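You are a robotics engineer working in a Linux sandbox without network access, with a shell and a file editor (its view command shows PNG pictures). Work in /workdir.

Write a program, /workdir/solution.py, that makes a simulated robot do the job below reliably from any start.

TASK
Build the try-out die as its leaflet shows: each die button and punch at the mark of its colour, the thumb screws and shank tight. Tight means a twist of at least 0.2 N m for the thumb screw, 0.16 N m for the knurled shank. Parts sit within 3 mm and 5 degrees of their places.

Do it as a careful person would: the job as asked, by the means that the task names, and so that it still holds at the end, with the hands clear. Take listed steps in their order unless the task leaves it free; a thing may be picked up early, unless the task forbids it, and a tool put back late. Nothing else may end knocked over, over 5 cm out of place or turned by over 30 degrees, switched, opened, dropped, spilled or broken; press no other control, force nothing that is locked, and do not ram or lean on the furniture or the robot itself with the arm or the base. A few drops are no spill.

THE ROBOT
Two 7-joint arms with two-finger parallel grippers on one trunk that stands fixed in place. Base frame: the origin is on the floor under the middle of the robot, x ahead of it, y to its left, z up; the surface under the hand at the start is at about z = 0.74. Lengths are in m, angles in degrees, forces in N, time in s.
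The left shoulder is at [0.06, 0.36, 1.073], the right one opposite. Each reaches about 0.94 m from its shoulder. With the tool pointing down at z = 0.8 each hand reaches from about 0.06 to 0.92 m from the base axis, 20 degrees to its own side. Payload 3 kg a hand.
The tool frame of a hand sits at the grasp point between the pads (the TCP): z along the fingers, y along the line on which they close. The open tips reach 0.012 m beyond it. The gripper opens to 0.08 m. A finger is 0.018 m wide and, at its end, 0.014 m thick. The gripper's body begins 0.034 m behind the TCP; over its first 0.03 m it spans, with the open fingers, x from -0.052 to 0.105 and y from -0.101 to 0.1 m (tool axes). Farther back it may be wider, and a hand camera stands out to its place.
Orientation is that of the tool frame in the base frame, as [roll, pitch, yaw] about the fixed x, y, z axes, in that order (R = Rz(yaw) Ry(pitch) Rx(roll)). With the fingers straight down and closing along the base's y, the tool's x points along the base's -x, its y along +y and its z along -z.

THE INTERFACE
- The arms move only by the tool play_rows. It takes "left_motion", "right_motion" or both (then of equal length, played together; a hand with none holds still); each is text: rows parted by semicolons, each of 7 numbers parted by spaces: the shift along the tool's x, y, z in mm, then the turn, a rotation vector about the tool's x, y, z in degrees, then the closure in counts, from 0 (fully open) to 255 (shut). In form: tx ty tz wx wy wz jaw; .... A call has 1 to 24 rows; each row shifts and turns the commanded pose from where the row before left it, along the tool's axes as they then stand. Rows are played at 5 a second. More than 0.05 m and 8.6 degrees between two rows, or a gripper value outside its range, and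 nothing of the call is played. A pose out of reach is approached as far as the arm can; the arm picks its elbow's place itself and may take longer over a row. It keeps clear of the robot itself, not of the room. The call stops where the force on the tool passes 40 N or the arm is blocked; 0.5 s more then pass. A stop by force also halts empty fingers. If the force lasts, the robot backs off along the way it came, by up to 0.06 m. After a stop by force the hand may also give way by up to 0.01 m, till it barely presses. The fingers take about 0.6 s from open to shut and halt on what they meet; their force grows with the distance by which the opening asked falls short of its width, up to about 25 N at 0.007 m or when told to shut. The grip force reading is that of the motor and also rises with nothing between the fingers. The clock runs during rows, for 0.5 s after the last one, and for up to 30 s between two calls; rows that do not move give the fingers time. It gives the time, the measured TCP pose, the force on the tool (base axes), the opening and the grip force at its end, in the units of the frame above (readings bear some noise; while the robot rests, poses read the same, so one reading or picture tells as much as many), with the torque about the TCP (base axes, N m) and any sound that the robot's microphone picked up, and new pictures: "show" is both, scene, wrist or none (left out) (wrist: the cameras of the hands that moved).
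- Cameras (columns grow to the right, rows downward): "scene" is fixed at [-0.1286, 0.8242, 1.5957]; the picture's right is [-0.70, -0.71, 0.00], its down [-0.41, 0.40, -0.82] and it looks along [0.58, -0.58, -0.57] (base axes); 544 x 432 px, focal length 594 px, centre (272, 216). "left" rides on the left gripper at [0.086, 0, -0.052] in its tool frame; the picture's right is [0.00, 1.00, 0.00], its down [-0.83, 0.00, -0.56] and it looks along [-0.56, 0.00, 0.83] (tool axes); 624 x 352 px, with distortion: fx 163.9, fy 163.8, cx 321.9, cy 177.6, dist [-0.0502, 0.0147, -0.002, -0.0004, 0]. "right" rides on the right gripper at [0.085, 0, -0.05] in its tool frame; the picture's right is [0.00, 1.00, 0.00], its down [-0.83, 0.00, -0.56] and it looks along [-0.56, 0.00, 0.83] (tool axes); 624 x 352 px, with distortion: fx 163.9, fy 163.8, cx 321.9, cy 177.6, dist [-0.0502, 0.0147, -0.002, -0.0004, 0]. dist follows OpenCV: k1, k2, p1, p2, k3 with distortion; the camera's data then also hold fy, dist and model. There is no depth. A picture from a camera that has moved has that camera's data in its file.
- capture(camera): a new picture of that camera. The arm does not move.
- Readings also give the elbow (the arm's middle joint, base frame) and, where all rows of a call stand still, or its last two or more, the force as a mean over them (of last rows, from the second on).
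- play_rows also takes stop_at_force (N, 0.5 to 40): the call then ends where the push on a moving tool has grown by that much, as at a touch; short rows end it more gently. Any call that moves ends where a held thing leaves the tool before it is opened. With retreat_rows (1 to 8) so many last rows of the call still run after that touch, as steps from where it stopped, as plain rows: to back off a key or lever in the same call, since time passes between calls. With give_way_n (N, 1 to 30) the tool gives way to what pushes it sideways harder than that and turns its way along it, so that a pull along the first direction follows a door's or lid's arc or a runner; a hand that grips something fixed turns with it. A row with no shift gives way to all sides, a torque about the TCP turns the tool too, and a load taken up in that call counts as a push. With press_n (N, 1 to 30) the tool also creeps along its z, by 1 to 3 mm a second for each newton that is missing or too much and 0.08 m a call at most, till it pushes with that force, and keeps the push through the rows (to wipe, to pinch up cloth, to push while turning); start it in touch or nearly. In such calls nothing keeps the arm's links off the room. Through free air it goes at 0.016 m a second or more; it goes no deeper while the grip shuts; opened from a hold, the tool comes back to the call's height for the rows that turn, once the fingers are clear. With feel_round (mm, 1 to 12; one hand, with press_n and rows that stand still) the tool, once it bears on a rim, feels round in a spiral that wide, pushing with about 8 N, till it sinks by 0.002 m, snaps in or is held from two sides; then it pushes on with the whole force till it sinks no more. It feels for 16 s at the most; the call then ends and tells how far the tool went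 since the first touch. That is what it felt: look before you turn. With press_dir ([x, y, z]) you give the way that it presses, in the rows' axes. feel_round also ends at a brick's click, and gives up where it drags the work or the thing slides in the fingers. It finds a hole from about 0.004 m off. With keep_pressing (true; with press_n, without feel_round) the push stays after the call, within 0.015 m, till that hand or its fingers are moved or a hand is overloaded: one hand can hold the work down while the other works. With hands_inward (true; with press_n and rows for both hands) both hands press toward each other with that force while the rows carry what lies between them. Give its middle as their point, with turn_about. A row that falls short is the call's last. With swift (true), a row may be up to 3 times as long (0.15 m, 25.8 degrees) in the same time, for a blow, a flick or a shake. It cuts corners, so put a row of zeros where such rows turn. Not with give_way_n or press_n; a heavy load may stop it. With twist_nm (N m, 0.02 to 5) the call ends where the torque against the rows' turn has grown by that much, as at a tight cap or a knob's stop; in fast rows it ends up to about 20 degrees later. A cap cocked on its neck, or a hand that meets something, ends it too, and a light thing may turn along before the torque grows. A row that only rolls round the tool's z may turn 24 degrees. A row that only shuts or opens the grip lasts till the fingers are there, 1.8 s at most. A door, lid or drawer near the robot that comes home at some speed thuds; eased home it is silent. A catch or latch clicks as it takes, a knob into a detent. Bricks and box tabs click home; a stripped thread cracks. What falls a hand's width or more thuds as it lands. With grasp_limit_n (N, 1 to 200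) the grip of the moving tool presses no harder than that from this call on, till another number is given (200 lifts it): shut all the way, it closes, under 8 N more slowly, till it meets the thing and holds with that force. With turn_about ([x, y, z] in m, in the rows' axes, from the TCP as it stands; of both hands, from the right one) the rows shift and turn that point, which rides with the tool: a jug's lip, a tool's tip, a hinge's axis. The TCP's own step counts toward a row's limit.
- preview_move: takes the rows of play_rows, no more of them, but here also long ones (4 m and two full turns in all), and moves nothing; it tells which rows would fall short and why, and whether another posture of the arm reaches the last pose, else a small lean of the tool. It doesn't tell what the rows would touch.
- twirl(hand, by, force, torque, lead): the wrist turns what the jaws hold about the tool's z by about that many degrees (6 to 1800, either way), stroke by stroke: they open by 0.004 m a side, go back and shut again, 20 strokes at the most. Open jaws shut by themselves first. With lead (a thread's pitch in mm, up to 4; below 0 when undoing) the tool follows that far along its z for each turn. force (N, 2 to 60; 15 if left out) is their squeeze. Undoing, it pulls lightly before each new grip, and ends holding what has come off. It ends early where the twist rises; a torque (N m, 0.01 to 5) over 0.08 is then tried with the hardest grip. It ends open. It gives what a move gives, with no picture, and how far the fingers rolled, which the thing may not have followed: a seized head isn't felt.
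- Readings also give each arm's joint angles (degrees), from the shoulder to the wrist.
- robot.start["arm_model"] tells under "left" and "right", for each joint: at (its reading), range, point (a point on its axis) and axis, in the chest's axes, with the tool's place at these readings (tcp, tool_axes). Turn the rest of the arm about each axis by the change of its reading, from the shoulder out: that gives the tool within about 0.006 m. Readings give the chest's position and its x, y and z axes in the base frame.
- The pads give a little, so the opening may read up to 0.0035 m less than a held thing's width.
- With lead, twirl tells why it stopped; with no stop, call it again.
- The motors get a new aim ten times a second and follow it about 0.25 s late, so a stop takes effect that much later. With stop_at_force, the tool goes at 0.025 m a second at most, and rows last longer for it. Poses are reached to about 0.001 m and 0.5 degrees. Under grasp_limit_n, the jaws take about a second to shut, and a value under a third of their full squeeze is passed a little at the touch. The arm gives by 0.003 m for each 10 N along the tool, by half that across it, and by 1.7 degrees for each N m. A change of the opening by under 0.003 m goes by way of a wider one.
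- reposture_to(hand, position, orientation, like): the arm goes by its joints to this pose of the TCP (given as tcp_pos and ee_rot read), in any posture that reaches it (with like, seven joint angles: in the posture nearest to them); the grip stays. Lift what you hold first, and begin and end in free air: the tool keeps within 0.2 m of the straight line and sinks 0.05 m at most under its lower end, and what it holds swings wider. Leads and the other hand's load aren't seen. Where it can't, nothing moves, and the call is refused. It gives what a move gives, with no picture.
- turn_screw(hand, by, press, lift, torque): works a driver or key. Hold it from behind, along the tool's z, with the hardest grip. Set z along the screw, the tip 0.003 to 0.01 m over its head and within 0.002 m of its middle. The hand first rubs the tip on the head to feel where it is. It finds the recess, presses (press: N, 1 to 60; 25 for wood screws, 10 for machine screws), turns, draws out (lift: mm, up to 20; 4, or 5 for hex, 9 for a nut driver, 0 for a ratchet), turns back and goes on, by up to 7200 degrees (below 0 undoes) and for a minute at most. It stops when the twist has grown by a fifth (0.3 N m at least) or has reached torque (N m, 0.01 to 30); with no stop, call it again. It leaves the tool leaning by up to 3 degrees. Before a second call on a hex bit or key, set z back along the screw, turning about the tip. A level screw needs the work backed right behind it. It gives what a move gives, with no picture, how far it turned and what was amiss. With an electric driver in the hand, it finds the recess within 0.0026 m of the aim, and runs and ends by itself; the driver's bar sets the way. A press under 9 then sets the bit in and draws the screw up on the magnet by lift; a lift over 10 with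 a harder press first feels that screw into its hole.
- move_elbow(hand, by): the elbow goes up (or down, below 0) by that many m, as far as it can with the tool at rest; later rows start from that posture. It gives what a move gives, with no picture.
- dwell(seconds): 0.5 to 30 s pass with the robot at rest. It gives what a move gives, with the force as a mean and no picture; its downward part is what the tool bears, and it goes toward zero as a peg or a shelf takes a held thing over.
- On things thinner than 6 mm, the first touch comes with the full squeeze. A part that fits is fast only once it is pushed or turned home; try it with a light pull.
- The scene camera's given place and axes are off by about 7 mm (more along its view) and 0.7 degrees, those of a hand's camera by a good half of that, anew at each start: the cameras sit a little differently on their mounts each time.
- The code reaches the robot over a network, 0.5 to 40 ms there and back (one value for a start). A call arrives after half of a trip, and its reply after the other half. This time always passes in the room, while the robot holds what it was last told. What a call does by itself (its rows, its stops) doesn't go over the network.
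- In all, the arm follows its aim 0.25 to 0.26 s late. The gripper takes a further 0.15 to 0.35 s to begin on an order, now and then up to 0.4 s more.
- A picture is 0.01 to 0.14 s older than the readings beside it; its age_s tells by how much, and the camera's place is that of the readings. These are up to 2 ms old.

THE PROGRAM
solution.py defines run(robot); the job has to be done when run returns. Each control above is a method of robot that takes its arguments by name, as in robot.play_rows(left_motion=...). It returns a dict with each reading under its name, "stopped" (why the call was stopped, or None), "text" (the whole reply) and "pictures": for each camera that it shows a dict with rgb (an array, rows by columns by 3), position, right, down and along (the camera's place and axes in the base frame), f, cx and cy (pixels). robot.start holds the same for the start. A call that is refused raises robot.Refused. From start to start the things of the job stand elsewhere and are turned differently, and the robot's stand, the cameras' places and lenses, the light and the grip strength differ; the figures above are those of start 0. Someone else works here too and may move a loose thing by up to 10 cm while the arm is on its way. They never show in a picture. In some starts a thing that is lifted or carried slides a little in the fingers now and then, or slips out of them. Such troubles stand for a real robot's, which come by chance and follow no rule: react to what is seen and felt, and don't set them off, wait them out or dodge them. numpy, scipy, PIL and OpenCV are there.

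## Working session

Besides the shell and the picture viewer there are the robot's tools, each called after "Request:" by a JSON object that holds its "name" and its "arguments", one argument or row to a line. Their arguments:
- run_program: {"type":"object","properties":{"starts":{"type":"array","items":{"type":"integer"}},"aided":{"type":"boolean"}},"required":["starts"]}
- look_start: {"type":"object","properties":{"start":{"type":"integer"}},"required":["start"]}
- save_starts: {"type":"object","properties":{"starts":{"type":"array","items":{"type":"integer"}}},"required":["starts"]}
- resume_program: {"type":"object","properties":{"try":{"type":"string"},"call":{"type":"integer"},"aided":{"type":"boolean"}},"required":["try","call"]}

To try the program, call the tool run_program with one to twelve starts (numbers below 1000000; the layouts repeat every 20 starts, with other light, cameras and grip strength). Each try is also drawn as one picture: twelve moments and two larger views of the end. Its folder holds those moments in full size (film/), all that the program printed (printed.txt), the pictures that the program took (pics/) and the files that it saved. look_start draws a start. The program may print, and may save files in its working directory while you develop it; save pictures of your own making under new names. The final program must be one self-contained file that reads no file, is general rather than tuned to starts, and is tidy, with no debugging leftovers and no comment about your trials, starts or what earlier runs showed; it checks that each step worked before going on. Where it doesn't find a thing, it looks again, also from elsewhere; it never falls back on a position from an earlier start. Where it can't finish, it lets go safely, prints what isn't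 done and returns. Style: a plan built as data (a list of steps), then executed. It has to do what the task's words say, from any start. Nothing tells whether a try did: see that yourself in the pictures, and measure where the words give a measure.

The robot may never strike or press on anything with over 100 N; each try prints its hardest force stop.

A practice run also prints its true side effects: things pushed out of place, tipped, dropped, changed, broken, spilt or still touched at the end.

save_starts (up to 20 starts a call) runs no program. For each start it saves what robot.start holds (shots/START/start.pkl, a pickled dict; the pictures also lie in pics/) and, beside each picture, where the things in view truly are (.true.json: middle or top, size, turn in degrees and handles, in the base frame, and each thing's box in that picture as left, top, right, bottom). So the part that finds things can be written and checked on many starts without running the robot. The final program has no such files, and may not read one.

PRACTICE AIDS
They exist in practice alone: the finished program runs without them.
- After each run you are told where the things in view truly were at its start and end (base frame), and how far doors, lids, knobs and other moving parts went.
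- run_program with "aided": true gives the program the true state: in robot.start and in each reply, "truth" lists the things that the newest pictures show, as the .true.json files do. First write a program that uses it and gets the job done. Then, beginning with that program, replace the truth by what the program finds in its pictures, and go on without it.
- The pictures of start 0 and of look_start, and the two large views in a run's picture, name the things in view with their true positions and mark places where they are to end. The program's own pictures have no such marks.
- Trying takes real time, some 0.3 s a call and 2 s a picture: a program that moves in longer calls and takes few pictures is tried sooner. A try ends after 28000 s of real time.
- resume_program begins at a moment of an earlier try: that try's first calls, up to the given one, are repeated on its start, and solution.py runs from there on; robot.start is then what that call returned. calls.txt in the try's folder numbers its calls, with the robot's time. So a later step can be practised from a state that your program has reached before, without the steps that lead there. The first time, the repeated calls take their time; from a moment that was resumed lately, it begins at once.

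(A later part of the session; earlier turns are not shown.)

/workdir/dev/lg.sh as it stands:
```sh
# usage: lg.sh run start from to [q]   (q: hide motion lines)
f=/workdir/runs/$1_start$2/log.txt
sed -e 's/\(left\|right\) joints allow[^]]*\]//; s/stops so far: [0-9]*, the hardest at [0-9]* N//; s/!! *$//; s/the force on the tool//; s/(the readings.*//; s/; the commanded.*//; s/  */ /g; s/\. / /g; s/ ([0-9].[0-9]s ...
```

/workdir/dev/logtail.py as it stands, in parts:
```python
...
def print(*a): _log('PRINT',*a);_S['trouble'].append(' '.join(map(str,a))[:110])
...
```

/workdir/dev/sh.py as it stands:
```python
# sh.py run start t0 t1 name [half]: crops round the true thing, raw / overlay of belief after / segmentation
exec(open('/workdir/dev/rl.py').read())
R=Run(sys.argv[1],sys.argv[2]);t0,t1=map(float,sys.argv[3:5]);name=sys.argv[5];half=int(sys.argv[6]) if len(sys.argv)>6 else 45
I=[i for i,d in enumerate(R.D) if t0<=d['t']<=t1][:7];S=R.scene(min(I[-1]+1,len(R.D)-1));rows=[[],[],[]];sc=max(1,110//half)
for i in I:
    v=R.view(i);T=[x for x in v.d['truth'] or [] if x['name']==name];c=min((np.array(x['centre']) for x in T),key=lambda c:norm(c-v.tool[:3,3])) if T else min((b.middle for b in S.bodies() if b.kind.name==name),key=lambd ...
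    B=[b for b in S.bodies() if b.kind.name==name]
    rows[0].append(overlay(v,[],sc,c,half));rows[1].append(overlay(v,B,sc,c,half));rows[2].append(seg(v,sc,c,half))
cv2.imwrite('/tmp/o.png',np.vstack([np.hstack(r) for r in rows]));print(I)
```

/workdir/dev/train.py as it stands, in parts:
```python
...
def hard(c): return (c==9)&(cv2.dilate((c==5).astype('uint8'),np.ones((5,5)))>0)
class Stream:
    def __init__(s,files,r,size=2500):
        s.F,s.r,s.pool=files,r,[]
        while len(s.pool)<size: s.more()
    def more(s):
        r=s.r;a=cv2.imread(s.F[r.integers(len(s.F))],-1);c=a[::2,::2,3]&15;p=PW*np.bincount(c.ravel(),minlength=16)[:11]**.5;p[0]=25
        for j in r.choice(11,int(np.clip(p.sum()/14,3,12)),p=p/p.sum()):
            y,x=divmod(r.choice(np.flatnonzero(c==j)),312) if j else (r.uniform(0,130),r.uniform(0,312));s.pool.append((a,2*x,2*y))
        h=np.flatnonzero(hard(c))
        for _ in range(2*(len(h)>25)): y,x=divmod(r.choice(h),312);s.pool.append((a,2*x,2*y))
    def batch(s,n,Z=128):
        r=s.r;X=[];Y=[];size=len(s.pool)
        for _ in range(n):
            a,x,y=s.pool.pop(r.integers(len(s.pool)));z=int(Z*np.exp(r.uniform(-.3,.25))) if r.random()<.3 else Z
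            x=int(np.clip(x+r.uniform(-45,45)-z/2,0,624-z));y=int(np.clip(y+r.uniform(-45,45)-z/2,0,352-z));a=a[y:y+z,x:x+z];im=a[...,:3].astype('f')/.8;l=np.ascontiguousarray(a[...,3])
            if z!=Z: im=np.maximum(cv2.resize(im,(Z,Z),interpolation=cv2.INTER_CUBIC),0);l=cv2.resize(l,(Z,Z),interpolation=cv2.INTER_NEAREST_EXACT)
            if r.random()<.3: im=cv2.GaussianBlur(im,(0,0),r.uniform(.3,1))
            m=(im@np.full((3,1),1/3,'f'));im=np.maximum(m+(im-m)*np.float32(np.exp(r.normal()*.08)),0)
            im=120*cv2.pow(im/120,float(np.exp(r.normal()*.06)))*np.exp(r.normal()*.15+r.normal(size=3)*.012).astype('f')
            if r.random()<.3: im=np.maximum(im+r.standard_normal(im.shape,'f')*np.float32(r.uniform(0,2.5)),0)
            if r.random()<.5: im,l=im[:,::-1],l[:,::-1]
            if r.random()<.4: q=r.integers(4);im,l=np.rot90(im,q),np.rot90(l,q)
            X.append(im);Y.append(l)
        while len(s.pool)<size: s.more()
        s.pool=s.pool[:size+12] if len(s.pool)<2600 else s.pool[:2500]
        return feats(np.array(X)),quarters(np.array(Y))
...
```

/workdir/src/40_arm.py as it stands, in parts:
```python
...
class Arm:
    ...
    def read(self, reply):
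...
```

```bash
cd /workdir; cat src/20_things.py
```

```text
# ------------------------------------------------------------------ the things of the job

ROOM, SLATE, GREEN, BLUE, STEEL, DARK, ORANGE, GOLD, RED, BLACK, SILVER = range(11)


@dataclasses.dataclass(frozen=True, eq=False)
class Kind:
    """A kind of thing. A part stands on z = 0 the way up that it is fitted."""

    name: str
    colour: int
    shape: Shape
    grips: tuple = ()         # at which heights (mm) the fingers may hold it
    ends_alike: bool = False  # it may be fitted either way up
    stands: bool = True       # it stands safely on a flat place
    lies: tuple = (90,)       # how far from upright it is when it lies on a flat place

    @property
    def is_round(self):
        return not len(self.shape.boxes)


def button(name, colour, bore):
    shape = Shape(rounds=[(0, 0, 0, 20, 8)], holes=[(0, 0, 0, 20, bore)], spacing=2.5)
    return Kind(f"{name} die button", colour, shape, (16, 12), ends_alike=True)


def punch(name, colour, tip):
    shape = Shape(rounds=[(0, 0, 0, 14, tip), (0, 0, 14, 51, 5.5), (0, 0, 51, 59, 7.5)], spacing=2.5)
    return Kind(f"{name} punch", colour, shape, (55, 39), stands=False, lies=(87,))


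BUTTONS = button("gold", GOLD, 2.8), button("black", BLACK, 4), button("silver", SILVER, 5)
PUNCHES = punch("gold", GOLD, 2.5), punch("black", BLACK, 3.5), punch("silver", SILVER, 4.5)
COLLAR = Kind("brass collar", GOLD, Shape(rounds=[(0, 0, 0, 16, 12)], holes=[(0, 0, 0, 16, 7)]), (12, 8), True)
SPRING = Kind("die spring", RED, Shape(rounds=[(0, 0, 0, 30, 10.8)], holes=[(0, 0, 0, 30, 7)]), (26, 22, 17), True)
SCREW = Kind("thumb screw", SILVER, Shape(rounds=[(0, 0, 0, 24, 3), (0, 0, 24, 32, 6.5), (0, 0, 32, 42, 12.5)],
                                          spacing=2.5), (37, 9), stands=False, lies=(73, 90))
SHANK = Kind("knurled shank", BLACK, Shape(rounds=[(0, 0, 0, 40, 12.5)], holes=[(0, 0, 0, 12, 5)]), (34, 27, 20, 8))

STATIONS, POSTS, SCREW_HOLES = (-25, 0, 25), (-76, 76), (-48, 48)
SHOE = Kind("die shoe", BLUE, Shape(
    boxes=[(-100, 100, -40, 40, 0, 22)], rounds=[(x, 0, 22, 103, 6) for x in POSTS],
    holes=[(x, 0, 14, 22, 8.9) for x in STATIONS], marks=[(x - 6, x + 6, -33, -27, 22, 22) for x in STATIONS],
    spacing=5))
GUIDE_PLATE = Kind("guide plate", STEEL, Shape(
    boxes=[(-90, 90, -20, 20, 0, 10)], holes=[(x, 0, 0, 10, r) for x, r in zip(POSTS + STATIONS, (7, 7, 3.9, 4.9, 5.9))],
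    marks=[(x - 6, x + 6, -18, -12, 10, 10) for x in STATIONS[:2]], spacing=5), (5,))
PUNCH_PLATE = Kind("punch plate", DARK, Shape(
    boxes=[(-90, 90, -20, 20, 0, 12)],
    holes=[(x, 0, 0, 12, 7) for x in POSTS + STATIONS] + [(x, 0, 0, 12, 4.3) for x in SCREW_HOLES], spacing=5), (6,))
TOP_PLATE = Kind("top plate", ORANGE, Shape(
    boxes=[(-62, 62, -20, 20, 0, 16)], rounds=[(0, 0, 16, 26, 4)],
    holes=[(x, 0, 0, 9, 9) for x in STATIONS] + [(x, 0, 0, 16, 4.1) for x in SCREW_HOLES], spacing=5), (8, 14))
BARE_STEEL = {kind: Kind("posts or stud", SILVER, Shape(rounds=kind.shape.rounds / MM)) for kind in (SHOE, TOP_PLATE)}
PARTS = (GUIDE_PLATE, PUNCH_PLATE, TOP_PLATE, *BUTTONS, *PUNCHES, COLLAR, COLLAR, SPRING, SPRING, SCREW, SCREW, SHANK)

BENCH_Z = 0.74
BENCH = Kind("bench", SLATE, Shape(boxes=[(-216, 216, -636, 636, -30, 0)], spacing=25))
BENCH_IN_VIEW = Kind("bench", SLATE, Shape(
    boxes=[(-216, 10, -636, 636, -1, 0), (10, 216, -636, -400, -1, 0), (10, 216, 400, 636, -1, 0)], spacing=20))
WALLS = Kind("walls and shelf", ROOM, Shape(
    boxes=[(219, 400, -800, 900, -300, 900), (-800, 400, -800, -639, -300, 900), (80, 219, -325, 325, 395, 600),
           (130, 219, 225, 275, 320, 395), (130, 219, -275, -225, 320, 395)], spacing=100))
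UNSEEN = Kind("what has not been looked at", ROOM, Shape(
    boxes=[(-216, 216, -636, 636, 0, 115), (-800, 400, -800, -620, -300, 900)], spacing=200))
CLUTTER = Kind("where a loose part may stand", ROOM, Shape(boxes=[(-216, 216, -636, 636, 0, 72)], spacing=200))
BERTH = Kind("room to be left round a punch", ROOM, Shape(rounds=[(0, 0, 0, 66, 25)], spacing=10))
LEAFLET_STAND = Kind("leaflet", ROOM, Shape(
    boxes=[(0, 10, -210, 210, 0, 297), (10, 190, -125, 125, 0, 297)], spacing=10))
LEAFLET_ON_BENCH = frame((0.0125, 0, 0)) @ turn("y", 28)
TRAY = Kind("parts tray", GREEN, Shape(
    boxes=[(-100, 100, -120, 120, 0, 12), (63, 87, -35, 115, 47, 65), (63, 87, -35, -27, 12, 47),
           (63, 87, 107, 115, 12, 47), (-40, 40, -102, -78, 12, 38)],
    rounds=[(x, y, 12, 20, 4.5) for x, y in ((0, 95), (0, 36), (0, -26), (-72, -93), (-72, -45))],
    holes=[(75, y, 47, 65, 6.6) for y in (-10, 40, 90)] + [(x, -90, 13, 38, 3.9) for x in (-24, 24)], spacing=7))
TRAY_TOPS = (0, -90, 38), (75, 15, 65), (75, 65, 65)
HOLDERS = ([(75, y, 14) for y in (-10, 40, 90)], 51), ([(x, -90, 14) for x in (-24, 24)], 24)
SHOE_DRAG_RADIUS = 0.08
BOARD = Kind("plate board", GREEN, Shape(
    boxes=[(-100, 100, -100, 100, 0, 12), (-95, 95, -40, -30, 12, 22), (-95, 95, 30, 40, 12, 22)], spacing=7))

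DOWN = turn("y", 180)
OPEN = 80 * MM
PALM = Kind("hand", ROOM, Shape(
    boxes=[(-23, 23, -103, 103, -60, -34), (-32, 32, -103, 103, -100, -60), (-52, -23, -17, 17, -83, -46),
           (72, 110, -14, 14, -84, -49), (30, 80, -8, 8, -100, -66)], rounds=[(0, 0, -290, -100, 48)], spacing=12))


@functools.cache
def fingers(opening_mm, closing_mm=0):
    """The fingers at an opening, with the space that they sweep as they close by so much."""
    inner, outer = (opening_mm - closing_mm) / 2, opening_mm / 2
    return Kind("fingers", ROOM, Shape(
        boxes=[(-9, 9, inner, outer + 14, -7, 12), (-11, 11, inner + 6, outer + 25, -34, -7),
               (-9, 9, -outer - 14, -inner, -7, 12), (-11, 11, -outer - 25, -inner - 6, -34, -7)], spacing=5))
```

```bash
cd /workdir; ls data/img | sed 's/-.*//' | sort | uniq -c | awk '{printf "%s:%s ",$2,$1}'; echo; for d in runs/01[5-9]* runs/02*; do [ -f $d/views.pkl ] && printf "%s:%s " $(basename $d) $(du -m $d/views.pkl | cut -f1); done; echo; cat dev/par.sh dev/extra.py
```

```text
r14_20:140 r14_32:109 r14_35:82 r15_24:49 r15_32:86 r15_35:219 r15_40:194 r16_21:62 r16_26:165 r16_31:222 r16_34:133 r16_38:181 r16_39:244 r17_22:200 r17_23:265 r17_25:144 r17_27:158 r17_28:242 r17_29:153 r17_30:109 r18_33:210 r18_36:193 r18_37:182 r18_41:176 r18_45:191 r18_50:223 r19_46:213 r19_49:185 r19_51:137 r19_54:181 r19_58:76 r19_59:189 r19_65:215 r19_70:207 s0:46 s1:46 s10:46 s11:46 s12:46 s13:48 s14:46 s15:46 s16:46 s17:46 s18:46 s19:46 s2:46 s3:42 s4:46 s5:46 s6:46 s7:46 s8:45 s9:46 
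015_start24:34 015_start32:31 015_start35:62 015_start40:62 016_start21:18 016_start26:42 016_start31:58 016_start34:35 016_start38:47 016_start39:67 017_start22:52 017_start23:68 017_start25:52 017_start27:55 017_start28:63 017_start29:53 017_start30:30 018_start33:66 018_start36:53 018_start37:47 018_start41:46 018_start43:5 018_start45:50 018_start50:57 019_start46:56 019_start49:50 019_start51:36 019_start54:48 019_start58:21 019_start59:51 019_start63:29 019_start65:58 019_start70:56 021_start68:55 021_start70:56 021_start71:47 021_start73:56 021_start74:48 021_start76:56 021_start77:52 021_start78:51 021_start83:27 021_start85:46 023_start101:55 023_start102:47 023_start103:40 023_start104:73 023_start105:47 023_start106:60 023_start107:51 023_start109:60 023_start98:61 023_start99:46 024_start110:49 024_start111:55 024_start112:50 024_start113:60 024_start114:47 024_start115:50 024_start116:49 024_start117:52 024_start123:47 024_start125:54 
# par.sh script: all 20 layouts on two CPUs
export OMP_NUM_THREADS=1; cd /workdir
s=$1; shift; L=${*:-0 1 2 3 4 5 6 7 8 9 10 11 12 13 14 15 16 17 18 19}
echo $L | tr ' ' '\n' | xargs -P2 -I{} sh -c "python dev/$s {} > /tmp/par_{}.txt 2>&1"
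for n in $L; do cut -c1-800 /tmp/par_$n.txt; done


# ---- dev only: cut-off
class _Cut(Exception): pass
_rec=Job.recover
def _r(s):
    T=[x.split(':')[0] for x in _S['trouble'] if 'slipped' not in x]
    if (len(T)>2 and T[-1]==T[-2]==T[-3]) or _S['t']>3500: raise _Cut()
    _rec(s)
Job.recover=_r
_ins=Job.inspect
def _n(s,*a):
    if _S['t']>3600: raise _Cut()
    return _ins(s,*a)
Job.inspect=_n
```

```bash
cd /workdir; time sh dev/par.sh label.py 24_112 24_125 24_111 24_113 2>&1 | tail -20
```

```text
24_112 178 178
 fit ('silver punch', 0.715, 0.365, 0.77, 9) 6 0.61 0.51
24_125 197 197
 fit ('brass collar', 0.711, 0.268, 0.754, 40) 6 0.58 0.72
24_111 199 199
24_113 225 186
real	2m29.252s
user	4m32.841s
sys	0m3.648s
```

```bash
cd /workdir; nohup sh dev/par.sh label.py 24_110 24_114 24_115 24_116 24_117 24_123 23_101 23_102 23_103 23_104 23_105 23_106 23_107 23_109 23_98 23_99 21_68 21_71 21_73 21_74 21_76 21_77 21_78 21_83 21_85 19_63 > /tmp/label.txt 2>&1 &
cat src/40_arm.py
```

```text
# ------------------------------------------------------------------ the arms

class Trouble(Exception):
    """Something did not go as it should; the step may be tried again."""


class Linkage:
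    """The joints of one arm."""

    def __init__(self, model, chest):
        self.zero = np.array(model["at"])
        self.low, self.high = np.transpose(model["range"])
        self.pivots = apply(chest, model["point"])
        self.axes = unit(np.array(model["axis"])) @ chest[:3, :3].T
        self.tool = chest @ frame(model["tcp"], Rotation.from_matrix(np.transpose(model["tool_axes"])).as_matrix())
        self.shoulder = self.pivots[0]

    def forward(self, joints):
        """For each row of joint angles: the tool's pose, and the pivots and axes of the joints."""
        motion, pivots, axes = np.tile(np.eye(4), (len(joints), 1, 1)), [], []
        for pivot, axis, angles in zip(self.pivots, self.axes, np.radians(joints - self.zero).T):
            pivots.append(motion[:, :3, :3] @ pivot + motion[:, :3, 3])
            axes.append(motion[:, :3, :3] @ axis)
            motion[:, :3, :3] = motion[:, :3, :3] @ Rotation.from_rotvec(np.outer(angles, axis)).as_matrix()
            motion[:, :3, 3] = pivots[-1] - motion[:, :3, :3] @ pivot
        return motion @ self.tool, np.stack(pivots, 1), np.stack(axes, 1)

    def solve(self, poses):
        """For each tool pose: joint angles with the elbow up, and by how many degrees they are within limits."""
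        poses = np.array(poses)
        joints = np.tile(self.zero, (len(poses), 1))
        for round_ in range(28):
            now, pivots, axes = self.forward(joints)
            along = now[:, :3, 2]
            twist = np.arctan2(np.sum(now[:, :3, 1] * poses[:, :3, 0] - now[:, :3, 0] * poses[:, :3, 1], 1),
                               np.sum(now[:, :3, :2] * poses[:, :3, :2], (1, 2)))
            error = np.c_[4 * (poses - now)[:, :3, 3], np.cross(along, poses[:, :3, 2]) + along * twist[:, None]]
            effect = np.concatenate([4 * np.cross(axes, now[:, None, :3, 3] - pivots), axes], 2)
            ease = np.radians(-joints) * [0, 0, 0.5, 0, 0.1, 0, 0] * (round_ < 20)
            ease[:, 6] = twist * np.sum(along * axes[:, 6], 1)
            error -= np.einsum("njk,nj->nk", effect, ease)
            push = np.linalg.solve(effect.transpose(0, 2, 1) @ effect + 0.004 * np.eye(6), error[..., None])
            step = (effect @ push)[..., 0]
            joints = joints + np.degrees(ease + step / np.maximum(1, norm(step) / 0.35)[:, None])
        middle = (self.low + self.high) / 2
        joints = middle + wrapped(joints - middle)
        to_limits = np.minimum(joints - self.low, self.high - joints) + (0, 0, 0, 3, 0, 0, 0)  # the elbow may fold up
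        slack = np.minimum(to_limits.min(1), np.abs(joints[:, 3]) - 38)
        return joints, np.where(norm(error) < 0.01, slack, -90)


class Arm:
    """One arm: what it last read, what it holds, and its moves."""

    def __init__(self, robot, name):
        start = robot.start
        self.robot, self.name = robot, name
        self.linkage = Linkage(start["arm_model"][name], frame(start["chest position"], np.transpose(start["chest axes"])))
        self.rest = frame(self.linkage.shoulder * (1, 1.1, 1) + (0.3, 0, 0)) @ DOWN
        self.opening = self.width = OPEN
        self.load = None  # the body in the fingers, with its pose in the tool's frame
        self.snags = []   # the grasps that have failed
        self.read(start)
        self.camera = Camera(start["pictures"][name], self.pose)

    def read(self, reply):
        def reading(key):
            return np.array(reply[f"{self.name}_{key}"])

        before = self.width
        self.pose = frame(reading("tcp_pos"), Rotation.from_euler("xyz", reading("ee_rot"), degrees=True).as_matrix())
        self.width, self.joints, self.stopped = float(reading("grip_width")), reading("joint angles"), reply["stopped"]
        if self.load and (self.is_shut or self.width < before - 4 * MM):
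            raise Trouble(f"the {self.load.kind.name} slipped")
        return reply

    def distance(self, points):
        return norm((points - self.linkage.shoulder)[..., :2])

    @property
    def is_shut(self):
        return self.width < 2.5 * MM

    @property
    def held(self):
        return Body(self.load.kind, self.pose @ self.load.pose)

    @property
    def at_rest(self):
        return mismatch(self.pose, self.rest) < 0.03

    def play(self, poses, **options):
        """Goes through these poses, one to a row, till a call is stopped."""
        jaw = round(255 * (1 - self.opening / OPEN))
        steps = [step_between(np.eye(4), inverse(a) @ b) for a, b in zip([self.pose, *poses], poses)]
        rows = [" ".join(f"{value:.3f}" for value in (*step[:3] / MM, *np.degrees(step[3:]))) + f" {jaw}" for step in steps]
        for first in range(0, len(rows), 24):
            self.read(self.robot.play_rows(**{f"{self.name}_motion": ";".join(rows[first:first + 24])}, **options))
            if self.stopped:
                return

    def move(self, *targets, pace=0.03, **options):
        """Goes along straight lines through these poses, by at most `pace` metres in a row."""
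        self.play(along_lines([self.pose, *targets], pace, 8), **options)

    def settle(self, target, within=0.5 * MM):
        """Goes to a pose close by, and takes up what the joints have left over."""
        for _ in range(4):
            if mismatch(self.pose, target) > within:
                self.move(target, pace=5 * MM, stop_at_force=10)
                if self.stopped:
                    return

    def raise_elbow(self):
        """Brings the elbow back up, where the plans take it to be."""
        joints, slack = self.linkage.solve([self.pose])
        now, wanted = self.linkage.forward(np.vstack([self.joints, joints]))[1][:, 3, 2]
        if slack[0] > 0 and wanted - now > 0.015:
            self.read(self.robot.move_elbow(hand=self.name, by=float(wanted - now)))

    def untwist(self):
        """At rest, brings the joints back to the posture that the plans take them to have."""
        angles = Rotation.from_matrix(self.rest[:3, :3]).as_euler("xyz", degrees=True)
        self.read(self.robot.reposture_to(hand=self.name, position=self.rest[:3, 3].tolist(), orientation=angles.tolist(),
                                          like=self.linkage.solve([self.rest])[0][0].tolist()))

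    def grip(self, opening):
        if opening != self.opening:
            self.opening = opening
            self.play([self.pose])

    def twirl(self, torque, lead):
        """Turns what is between the fingers in, by three turns at most. Gives the twist that ended it, if one did."""
        self.read(self.robot.twirl(hand=self.name, by=1080, force=30, torque=torque, lead=lead))
        slipping = re.search(r"at about ([\d.]+) N m", self.stopped or "")
        return float(slipping[1]) if slipping else torque * ("torque asked" in (self.stopped or ""))

    def look(self):
        self.read(self.robot.dwell(seconds=0.5))
        return View(self.robot.capture(camera=self.name)["pictures"][self.name], self.camera, self.pose, self.width)
```

```bash
cd /workdir; grep -h "enter_tip" runs/024_*/log.txt | awk '{print $3,$4,$5,$6,$7}' | cut -c1-40 | sort | uniq -c | sort -rn | head -8; sh dev/lg.sh 024 125 1040 1200 q | cut -c1-200 | head -60; cat dev/mk.sh
```

```text
1043.8  play_ l 17 give_=2 stop_=6 [ 607.1 -151.7 883.3] F [-0.2, -0.3, 1.9] w 14.0 !! stopped in row 11 (left hand): changed by as much as was asked
1050.9  play_ l 17 give_=2 stop_=6 [ 607.4 -140.3 891.5] F [-0.8, 0.1, -0.3] w 14.0 !! stopped in row 7 (left hand): changed by as much as was asked
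1057.8  play_ l 17 give_=2 stop_=6 [ 608.1 -149.5 888.9] F [0.1, 0.0, 0.6] w 14.0 !! stopped in row 8 (left hand): changed by as much as was asked
1062.8  play_ l 17 give_=2 stop_=6 [ 605.4 -150 888.5] F [0.1, -0.4, 1.3] w 14.0 !! stopped in row 9 (left hand): changed by as much as was asked
1068.2  play_ l 17 give_=2 stop_=6 [ 608 -142.3 889.4] F [0.1, -0.7, -0.8] w 14.0 !! stopped in row 8 (left hand): changed by as much as was asked
1076.1  play_ l 17 give_=2 stop_=6 [ 604.6 -142.9 874.3] F [0.5, -0.8, 0.3] w 14.0 !! stopped in row 16 (left hand): changed by as much as was asked
1088.4 lower True
1091.3 holds True silver punch [ 606.8 -144.9 779.5] y-89.2 t0.0 err [ -2.2 -2.9 -74 ] trueT 9 off [0 0 0.]
1103.2 lock_on die shoe 0.49
1103.2 went_down False silver punch [ 606.8 -144.8 779.5] y-89.2 t0.0 err [ -1.2 -14.8 -35 ] trueT 103
1118.9 plan_transfer silver punch [ 609.2 -102 850.9] y131.9 t103.5 err [ 0.4 -0.7 0.1] trueT 103 BLOCKED
1118.9 plan_transfer silver punch [ 609.2 -102 850.9] y131.9 t103.5 err [ 0.4 -0.7 0.1] trueT 103 right cost 11.4 lean 33 hold [-51.7 0 28.8] y180.0 t110.0 out [ 0 0 30.]
1118.9 plan_transfer silver punch [ 609.2 -102 850.9] y131.9 t103.5 err [ 0.4 -0.7 0.1] trueT 103 left cost 8.8 lean 3 hold [54.2 0 -1.1] y0.0 t80.0 out [ 0 0 30.]
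1118.9 take silver punch
1146.4 lock_on silver punch 0.46
1146.4 check_load silver punch [ 609.4 -102.3 879.5] y89.0 t103.4 err [-0.5 -0.9 0.6] trueT 103 hold [53.7 0 -0.7] y0.0 t80.0
1158.7 lock_on silver punch 0.41
1158.7 check_load silver punch [553.3 312.3 773.4] y4.9 t86.8 err [0.7 0.1 1.1] trueT 86 hold [53.7 0 -0.7] y0.0 t80.0
1164.1 lower True
1177.1 plan_transfer silver punch [550.1 310.4 757 ] y-68.5 t87.1 err [-0.4 0.4 0.5] trueT 87 left cost 8.7 lean 37 hold [42.1 0 45.4] y180.0 t130.0 out [ 0 0 30.]
1177.1 take silver punch
1193.8 lock_on silver punch 0.49
1193.8 check_load silver punch [549.9 310.2 788 ] y1.2 t87.1 err [0.4 0.2 0.5] trueT 86 hold [42.6 0 44.9] y180.0 t130.0
1193.8 put silver punch
cd /workdir; cat src/*.py dev/logtail.py "$@" > solution.py; python -m py_compile solution.py
```

```bash
cd /workdir; sh dev/lg.sh 024 125 985 1093 | cut -c1-180 | grep -v view | head -70; for f in runs/024_*/log.txt; do grep -c "give_.*stop_at_force.: 6\|stop_at_force=6" $f; done | tr '\n' ' '
```

```text
 986.7  play_ l 17 give_=2 stop_=6 [ 606.9 -143.9 885.6] F [0.0, 0.0, 1.0] w 14.1 !! stopped in row 10 (left hand): changed by as much as was asked
 988.0  play_ l 4 [ 606.8 -144.4 891.3] F [0.5, -0.7, -0.7] w 14.1 [ 29 48 19 75 -16 60 -38.]
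 989.4  play_ l 4 stop_=10 [ 606.9 -148.1 897.1] F [-0.1, -0.4, -0.2] w 14.1
 990.1  play_ l 1 stop_=10 [ 606.8 -149.7 896.8] F [-0.2, -0.1, -1.2] w 14.1
 990.8  play_ l 1 stop_=10 [ 606.9 -149.6 896.9] F [-1.1, 0.0, 0.5] w 14.1
 991.6  play_ l 1 stop_=10 [ 607 -148.1 897.2] F [0.4, -0.8, 0.1] w 14.1
 994.1  play_ l 17 give_=2 stop_=6 [ 607.1 -149.2 885.2] F [-0.5, 0.7, 0.2] w 14.1 !! stopped in row 11 (left hand): changed by as much as was asked
 995.4  play_ l 4 [ 607 -149.1 890.5] F [1.1, 0.8, -0.5] w 14.1 [ 30 49 19 74 -17 60 -38.]
 997.0  play_ l 5 stop_=10 [ 607.5 -140.8 897.1] F [0.9, 0.1, -0.1] w 14.1
 997.7  play_ l 1 stop_=10 [ 606.5 -141.7 896.7] F [0.3, -0.2, -0.2] w 14.1
 998.4  play_ l 1 stop_=10 [ 606.5 -141.6 896.7] F [-0.3, -0.1, 0.3] w 14.1
 999.1  play_ l 1 stop_=10 [ 606 -140.8 896.5] F [-0.1, 0.0, -0.3] w 14.1
1000.8  play_ l 17 give_=2 stop_=6 [ 606.5 -142.1 892.6] F [-0.7, 0.0, 0.2] w 14.0 !! stopped in row 6 (left hand): changed by as much as was asked
1002.1  play_ l 4 [ 606.4 -141.8 898 ] F [0.3, -0.1, -0.4] w 14.0 [ 29 47 19 76 -16 60 -38.]
1002.9  play_ l 1 stop_=10 [ 607.9 -145.6 898.1] F [0.7, -0.9, -0.7] w 14.0
1003.6  play_ l 1 stop_=10 [ 608.6 -145.2 896.1] F [0.3, 0.0, 0.3] w 14.0
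1004.3  play_ l 1 stop_=10 [ 607.9 -144.3 897.1] F [0.1, -0.1, -0.6] w 14.0
1005.1  play_ l 1 stop_=10 [ 608.6 -145 896.6] F [0.6, 0.3, -0.9] w 14.0
1007.6  play_ l 17 give_=2 stop_=6 [ 609 -146.1 884.9] F [-0.4, 0.3, 0.6] w 14.0 !! stopped in row 10 (left hand): changed by as much as was asked
1008.9  play_ l 4 [ 608.8 -145.9 889.9] F [-0.6, -0.7, -0.2] w 14.0 [ 30 49 19 74 -16 60 -39.]
1010.2  play_ l 4 stop_=10 [ 605.4 -145.9 897.3] F [-0.2, -0.3, -0.5] w 14.0
1011.0  play_ l 1 stop_=10 [ 604.8 -145 896.2] F [0.1, 0.0, -0.3] w 14.0
1011.7  play_ l 1 stop_=10 [ 604.5 -145 896.9] F [0.2, -0.3, -1.2] w 14.0
1012.4  play_ l 1 stop_=10 [ 606.2 -145.4 896.7] F [-0.8, -1.4, -0.8] w 14.0
1014.9  play_ l 17 give_=2 stop_=6 [ 605.6 -146 884.6] F [-0.1, -0.6, 1.5] w 14.0 !! stopped in row 10 (left hand): changed by as much as was asked
1016.3  play_ l 4 [ 606.5 -145.6 889.8] F [0.0, -0.3, -0.9] w 14.0 [ 29 48 19 75 -16 59 -39.]
1017.6  play_ l 4 stop_=10 [ 607.3 -143.2 896.8] F [0.4, 0.1, -0.2] w 14.0
1018.3  play_ l 1 stop_=10 [ 607.8 -142.7 897.2] F [-0.4, -0.5, 0.4] w 14.0
1019.0  play_ l 1 stop_=10 [ 609.4 -143.5 897.4] F [0.6, -0.2, 0.3] w 14.0
1019.9  play_ l 1 stop_=10 [ 608.6 -142.3 896.6] F [0.2, 0.5, -1.0] w 14.0
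1021.7  play_ l 17 give_=2 stop_=6 [ 608.8 -143.9 891.7] F [0.0, 0.1, 1.8] w 14.0 !! stopped in row 7 (left hand): changed by as much as was asked
1023.0  play_ l 4 [ 608.3 -143.7 896.2] F [-0.5, 0.0, -0.2] w 14.0 [ 29 48 19 74 -16 60 -39.]
1023.7  play_ l 1 stop_=10 [ 605.4 -146.3 897 ] F [-0.8, -0.2, 0.0] w 14.0
1024.5  play_ l 1 stop_=10 [ 605.6 -147.5 897.7] F [0.2, 0.1, -0.7] w 14.0
1025.2  play_ l 1 stop_=10 [ 605 -147.7 896.6] F [-0.8, -0.3, 0.3] w 14.0
1025.9  play_ l 1 stop_=10 [ 605 -146.6 897 ] F [-0.8, 1.2, -0.3] w 14.0
1028.5  play_ l 17 give_=2 stop_=6 [ 605.9 -147.6 884.2] F [0.0, -0.7, 1.1] w 14.0 !! stopped in row 11 (left hand): changed by as much as was asked
1029.9  play_ l 4 [ 605.7 -147.4 888.7] F [-0.2, -0.5, 0.0] w 14.0 [ 30 49 19 74 -16 60 -39.]
1031.2  play_ l 4 stop_=10 [ 605.6 -143.2 896.7] F [-0.3, -0.5, -0.7] w 14.0
1033.1  play_ l 17 give_=2 stop_=6 [ 605.6 -144.3 891.6] F [0.5, 0.3, 0.6] w 14.0 !! stopped in row 7 (left hand): changed by as much as was asked
1034.4  play_ l 4 [ 605.3 -144.2 897 ] F [-0.1, 0.1, -0.3] w 14.0 [ 29 47 19 76 -16 59 -39.]
1035.1  play_ l 1 stop_=10 [ 608.6 -147.2 896.7] F [-0.3, 0.3, -1.4] w 14.0
1037.8  play_ l 17 give_=2 stop_=6 [ 609.2 -147.8 883.9] F [0.8, -0.1, 0.7] w 14.0 !! stopped in row 11 (left hand): changed by as much as was asked
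1039.1  play_ l 4 [ 609 -147.7 888.9] F [0.7, -0.2, -0.2] w 14.0 [ 30 49 19 74 -16 60 -39.]
1040.4  play_ l 4 stop_=10 [ 606.7 -150.4 896.9] F [1.0, -0.4, -0.2] w 14.0
1041.2  play_ l 1 stop_=10 [ 607.1 -151.3 896.6] F [0.3, -0.1, -0.8] w 14.0
1043.8  play_ l 17 give_=2 stop_=6 [ 607.1 -151.7 883.3] F [-0.2, -0.3, 1.9] w 14.0 !! stopped in row 11 (left hand): changed by as much as was asked
1045.2  play_ l 4 [ 607.6 -152.1 888.5] F [0.7, 0.2, -0.9] w 14.0 [ 30 50 19 72 -16 61 -38.]
1046.9  play_ l 6 stop_=10 [ 606.4 -138.6 896.8] F [-0.9, 0.4, 0.3] w 14.0
1047.7  play_ l 1 stop_=10 [ 606.1 -138.6 896.7] F [0.0, -0.1, 0.7] w 14.0
1048.4  play_ l 1 stop_=10 [ 606.9 -140 896.6] F [0.0, -0.1, -1.0] w 14.0
1049.1  play_ l 1 stop_=10 [ 607.4 -138.3 897.6] F [-0.9, 0.3, -1.6] w 14.0
1050.9  play_ l 17 give_=2 stop_=6 [ 607.4 -140.3 891.5] F [-0.8, 0.1, -0.3] w 14.0 !! stopped in row 7 (left hand): changed by as much as was asked
1052.2  play_ l 4 [ 607.5 -140.2 896.9] F [0.3, -0.9, 0.8] w 14.0 [ 29 47 19 76 -16 60 -39.]
1053.6  play_ l 4 stop_=10 [ 608.5 -148.6 896.4] F [0.2, 0.7, 0.3] w 14.0
1054.3  play_ l 1 stop_=10 [ 607.7 -149.4 897.4] F [-0.3, -0.8, -0.2] w 14.0
1055.0  play_ l 1 stop_=10 [ 609.2 -149.5 897.2] F [0.3, -0.8, -0.9] w 14.0
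1055.8  play_ l 1 stop_=10 [ 607.8 -148.4 896.6] F [-0.5, -0.2, -0.3] w 14.0
1057.8  play_ l 17 give_=2 stop_=6 [ 608.1 -149.5 888.9] F [0.1, 0.0, 0.6] w 14.0 !! stopped in row 8 (left hand): changed by as much as was asked
1059.2  play_ l 4 [ 608.5 -150.1 894.2] F [0.6, 0.3, -0.4] w 14.0 [ 30 49 19 73 -16 61 -38.]
1059.9  play_ l 1 stop_=10 [ 605.3 -148.9 896.3] F [-0.9, 0.4, 0.2] w 14.0
1060.6  play_ l 1 stop_=10 [ 605.3 -148.9 897.2] F [0.8, 0.0, 0.5] w 14.0
1062.8  play_ l 17 give_=2 stop_=6 [ 605.4 -150 888.5] F [0.1, -0.4, 1.3] w 14.0 !! stopped in row 9 (left hand): changed by as much as was asked
1064.1  play_ l 4 [ 605.1 -149.8 893.5] F [0.8, 0.2, -1.0] w 14.0 [ 30 49 19 74 -16 60 -39.]
1065.4  play_ l 4 stop_=10 [ 608.5 -141.8 896.7] F [0.0, 0.6, 0.2] w 14.0
1066.2  play_ l 1 stop_=10 [ 608.3 -140.7 896.6] F [-0.3, 0.3, -0.7] w 14.0
1068.2  play_ l 17 give_=2 stop_=6 [ 608 -142.3 889.4] F [0.1, -0.7, -0.8] w 14.0 !! stopped in row 8 (left hand): changed by as much as was asked
1069.5  play_ l 4 [ 608.5 -142.3 894.5] F [-0.4, 0.1, -0.3] w 14.0 [ 29 48 19 75 -16 59 -39.]
1070.4  play_ l 1 stop_=10 [ 605.1 -141.4 896.4] F [0.3, 0.7, -0.1] w 14.0
1071.1  play_ l 1 stop_=10 [ 605.7 -141 897.3] F [-0.6, -0.3, 1.0] w 14.0
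0 0 0 0 0 0 0 0 0 0 
```

```bash
cd /workdir; export OMP_NUM_THREADS=1; sh dev/lg.sh 024 125 925 987 | cut -c1-200 | grep -v "play_ . 1 stop" | tail -42; python dev/sh.py 024 125 935 1100 "silver punch" 70
```

```text
 927.1  play_ l 16 [716.3 292.1 845.2] F [0.1, 0.2, -0.1] w 80.2 [ -7 37 14 101 -13 43 -76.]
 928.2  view 121
 930.6  play_ l 8 [716.1 261.8 843.8] F [-0.4, 0.5, 0.1] w 80.2 [ 3 37 6 101 -6 43 -33.]
 931.6  view 122
 933.6  play_ l 6 [689.6 375.6 843.4] F [0.6, -0.6, 0.3] w 80.2 [ -4 32 2 109 -2 39 -30.]
 934.7  view 123
 934.7 plan_transfer silver punch [716.6 361.4 738.8] y12.2 t0.0 err [ 1.6 -3.6 -1.7] trueT 9 left cost 2.0 lean 0 hold [-0 0 58.] y180.0 t180.0 out [ 0 0 80.]
 934.7 take silver punch
 938.7  play_ l 1 [689.7 375.4 843.6] F [0.2, -0.4, 0.2] w 28.8 [ -4 32 2 109 -2 39 -30.]
 940.6  play_ l 7 [717.5 362.1 876.7] F [0.6, -0.2, 0.0] w 28.8 [ -8 33 9 102 -7 46 -59.]
 941.7  view 124
 946.1  play_ l 18 stop_=8 [716.1 362.1 797.4] F [-0.2, -0.1, 0.6] w 28.8
 948.0  play_ l 1 [716.9 361.2 796.6] F [-0.8, -0.5, 0.7] w 14.1 [ -8 41 8 101 -8 38 -58.]
 953.1  play_ l 23 [716.6 360.7 876.8] F [0.7, 0.3, -0.8] w 14.1 [ -8 32 9 103 -7 45 -58.]
 954.1  view 125
 954.1 lock_on silver punch 0.26
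 954.1 check_load silver punch [716.7 361.2 813.3] y-63.0 t0.4 err [ 1.6 -3 -7.2] trueT 9 hold [ 0.2 -0 63.4] y-180.0 t180.0
 954.1 put silver punch
 960.3  play_ l 24 [687.3 112.2 877.4] F [-0.9, -0.7, 0.0] w 14.1 [ 9 36 15 98 -12 48 -47.]
 965.6  play_ l 24 [ 614.8 -140 911.3] F [0.4, 0.8, -0.2] w 14.1 [ 29 48 19 73 -16 62 -39.]
 966.5  play_ l 2 [ 608.5 -145.6 909.7] F [0.3, -0.1, 0.1] w 14.1 [ 29 47 19 74 -16 62 -39.]
 967.6  view 126
 967.6 lock_on silver punch 0.33
 967.6 check_load silver punch [ 608.6 -145.2 846.3] y-88.9 t0.1 err [-0.4 -3.2 -7.2] trueT 9 hold [ 0.2 -0 63.4] y-180.0 t180.0
 967.6 confirm_die die shoe [ 605.9 -119.9 740 ] y-89.3 t0.0 err [ 0.9 0.1 -0.5] trueT 0
 969.7  play_ l 5 stop_=10 [ 606.7 -145.4 896.8] F [-0.1, -0.4, -0.1] w 14.1
 972.2  play_ l 17 give_=2 stop_=6 [ 607.2 -145.9 886 ] F [0.3, -1.0, 0.8] w 14.1 !! stopped in row 10 (left hand): changed by as much as was asked
 973.5  play_ l 4 [ 607.3 -146.4 890.5] F [-1.1, -0.2, -1.0] w 14.1 [ 29 49 19 74 -16 60 -39.]
 974.9  play_ l 4 stop_=10 [ 607.4 -146.4 897.2] F [-0.1, 0.3, 0.1] w 14.1
 979.5  play_ l 17 give_=2 stop_=6 [ 607.5 -147.9 886.1] F [0.1, 0.4, 1.1] w 14.1 !! stopped in row 10 (left hand): changed by as much as was asked
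 980.8  play_ l 4 [ 607.7 -148.3 890.7] F [0.5, -0.1, 0.5] w 14.1 [ 30 49 19 74 -16 60 -39.]
 982.1  play_ l 4 stop_=10 [ 606.8 -142 895.8] F [0.5, -0.2, 0.7] w 14.1
 986.7  play_ l 17 give_=2 stop_=6 [ 606.9 -143.9 885.6] F [0.0, 0.0, 1.0] w 14.1 !! stopped in row 10 (left hand): changed by as much as was asked
[124, 125, 126, 127, 128]
```

View /tmp/o.png

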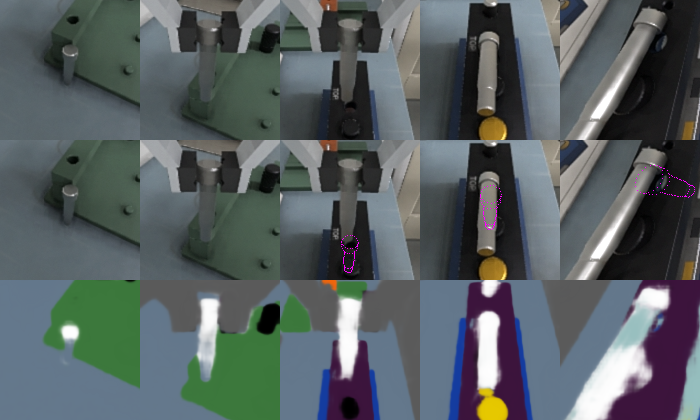

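```bash
cd /workdir; export OMP_NUM_THREADS=1; python - <<'E'
s=open('dev/train.py').read()
s=s.replace("class Stream:",'''def paste(a,r):
    "copies round parts to other backgrounds of the same picture; gives the places"
    c=a[...,3]&15;src=a.copy();out=[];K=np.ones((3,3),'uint8')
    for j in r.choice([7,8,9,10],4,p=[.08,.02,.55,.35]):
        n,cc,st,_=cv2.connectedComponentsWithStats((c==j).astype('uint8'));ok=np.flatnonzero((st[:,4]>25)&(st[:,2]<130)&(st[:,3]<130)&(st[:,0]>4)&(st[:,1]>4)&(st[:,0]+st[:,2]<619)&(st[:,1]+st[:,3]<347));ok=ok[ok>0]
        if not len(ok): continue
        w=st[ok,4]**.5;k=r.choice(ok,p=w/w.sum());x,y,w,h=st[k,:4]+(-4,-4,8,8);m=(cc[y:y+h,x:x+w]==k).astype('uint8');P=src[y:y+h,x:x+w];ring=(cv2.dilate(m,K,iterations=4)>cv2.dilate(m,K,iterations=1));rc=P[...,3][ring]&15
        top=np.bincount(rc).argmax()
        if top not in(1,2,3,4) or (rc==15).mean()>.1 or (rc==top).mean()<.6: continue
        bg=P[...,:3][ring][rc==top].mean(0)+2
        for _ in range(12):
            X,Y=r.integers(624-w),r.integers(max(1,270-h));T=a[Y:Y+h,X:X+w];tc=T[...,3]&15;t=np.bincount(tc.ravel(),minlength=16)/tc.size
            if t[7:].sum()<.02 and (t[1]>.5 or (t[3]+t[4]+t[1]>.6) or (t[0]+t[1]>.9 and t[1]>.2)): break
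        else: continue
        under=T[...,:3][np.isin(tc,(1,3,4))].mean(0)+2;ratio=(under/bg).astype('f');inner=cv2.GaussianBlur(cv2.erode(m,K).astype('f'),(0,0),.7)[...,None];dull=cv2.GaussianBlur(((P[...,3]&16)==0).astype('f'),(0,0),.8)[...,None]
        u=(1-inner)+inner*dull*r.uniform(.5,1);im=P[...,:3]*ratio**u;alpha=cv2.GaussianBlur(cv2.dilate(m,K).astype('f') if (rc==top).mean()>.9 and t.max()>.95 else m.astype('f'),(0,0),.6)[...,None]
        if j==9: g=im.mean(-1,keepdims=True)*under/under.mean();im=im+(g-im)*dull*r.uniform(.3,1)*(t[1]>.5);im=im+(under-im)*dull*r.uniform(0,.3)*(r.random()<.5)
        T[...,:3]=np.clip(alpha*im+(1-alpha)*T[...,:3]+.5,0,255);T[...,3][m>0]=P[...,3][m>0];out.append((X+w/2,Y+h/2))
    return out
class Stream:''')
s=s.replace("""a=cv2.imread(s.F[r.integers(len(s.F))],-1);c=""","""a=cv2.imread(s.F[r.integers(len(s.F))],-1)
        if r.random()<.6: s.pool+=[(a,x,y) for x,y in paste(a,r)[:2]]
        c=""")
open('dev/train.py','w').write(s)
E
cat > /tmp/b.py <<'E'
import sys;sys.path.insert(0,'/workdir/dev')
from train import *
r=np.random.default_rng(1);F=sorted(glob.glob('/workdir/data/img/r*.png'));o=[];t=time.time();n=0
while len(o)<40:
    a=cv2.imread(F[r.integers(len(F))],-1);n+=1
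    for x,y in paste(a,r)[:2]:
        x=int(np.clip(x-40,0,544));y=int(np.clip(y-40,0,272));o.append(cv2.resize(a[y:y+80,x:x+80,2::-1],None,fx=2,fy=2))
print(n,time.time()-t);cv2.imwrite('/tmp/o.png',np.vstack([np.hstack(o[i:i+10]) for i in range(0,40,10)]))
E
python /tmp/b.py
```

```text
50 0.9634735584259033
```

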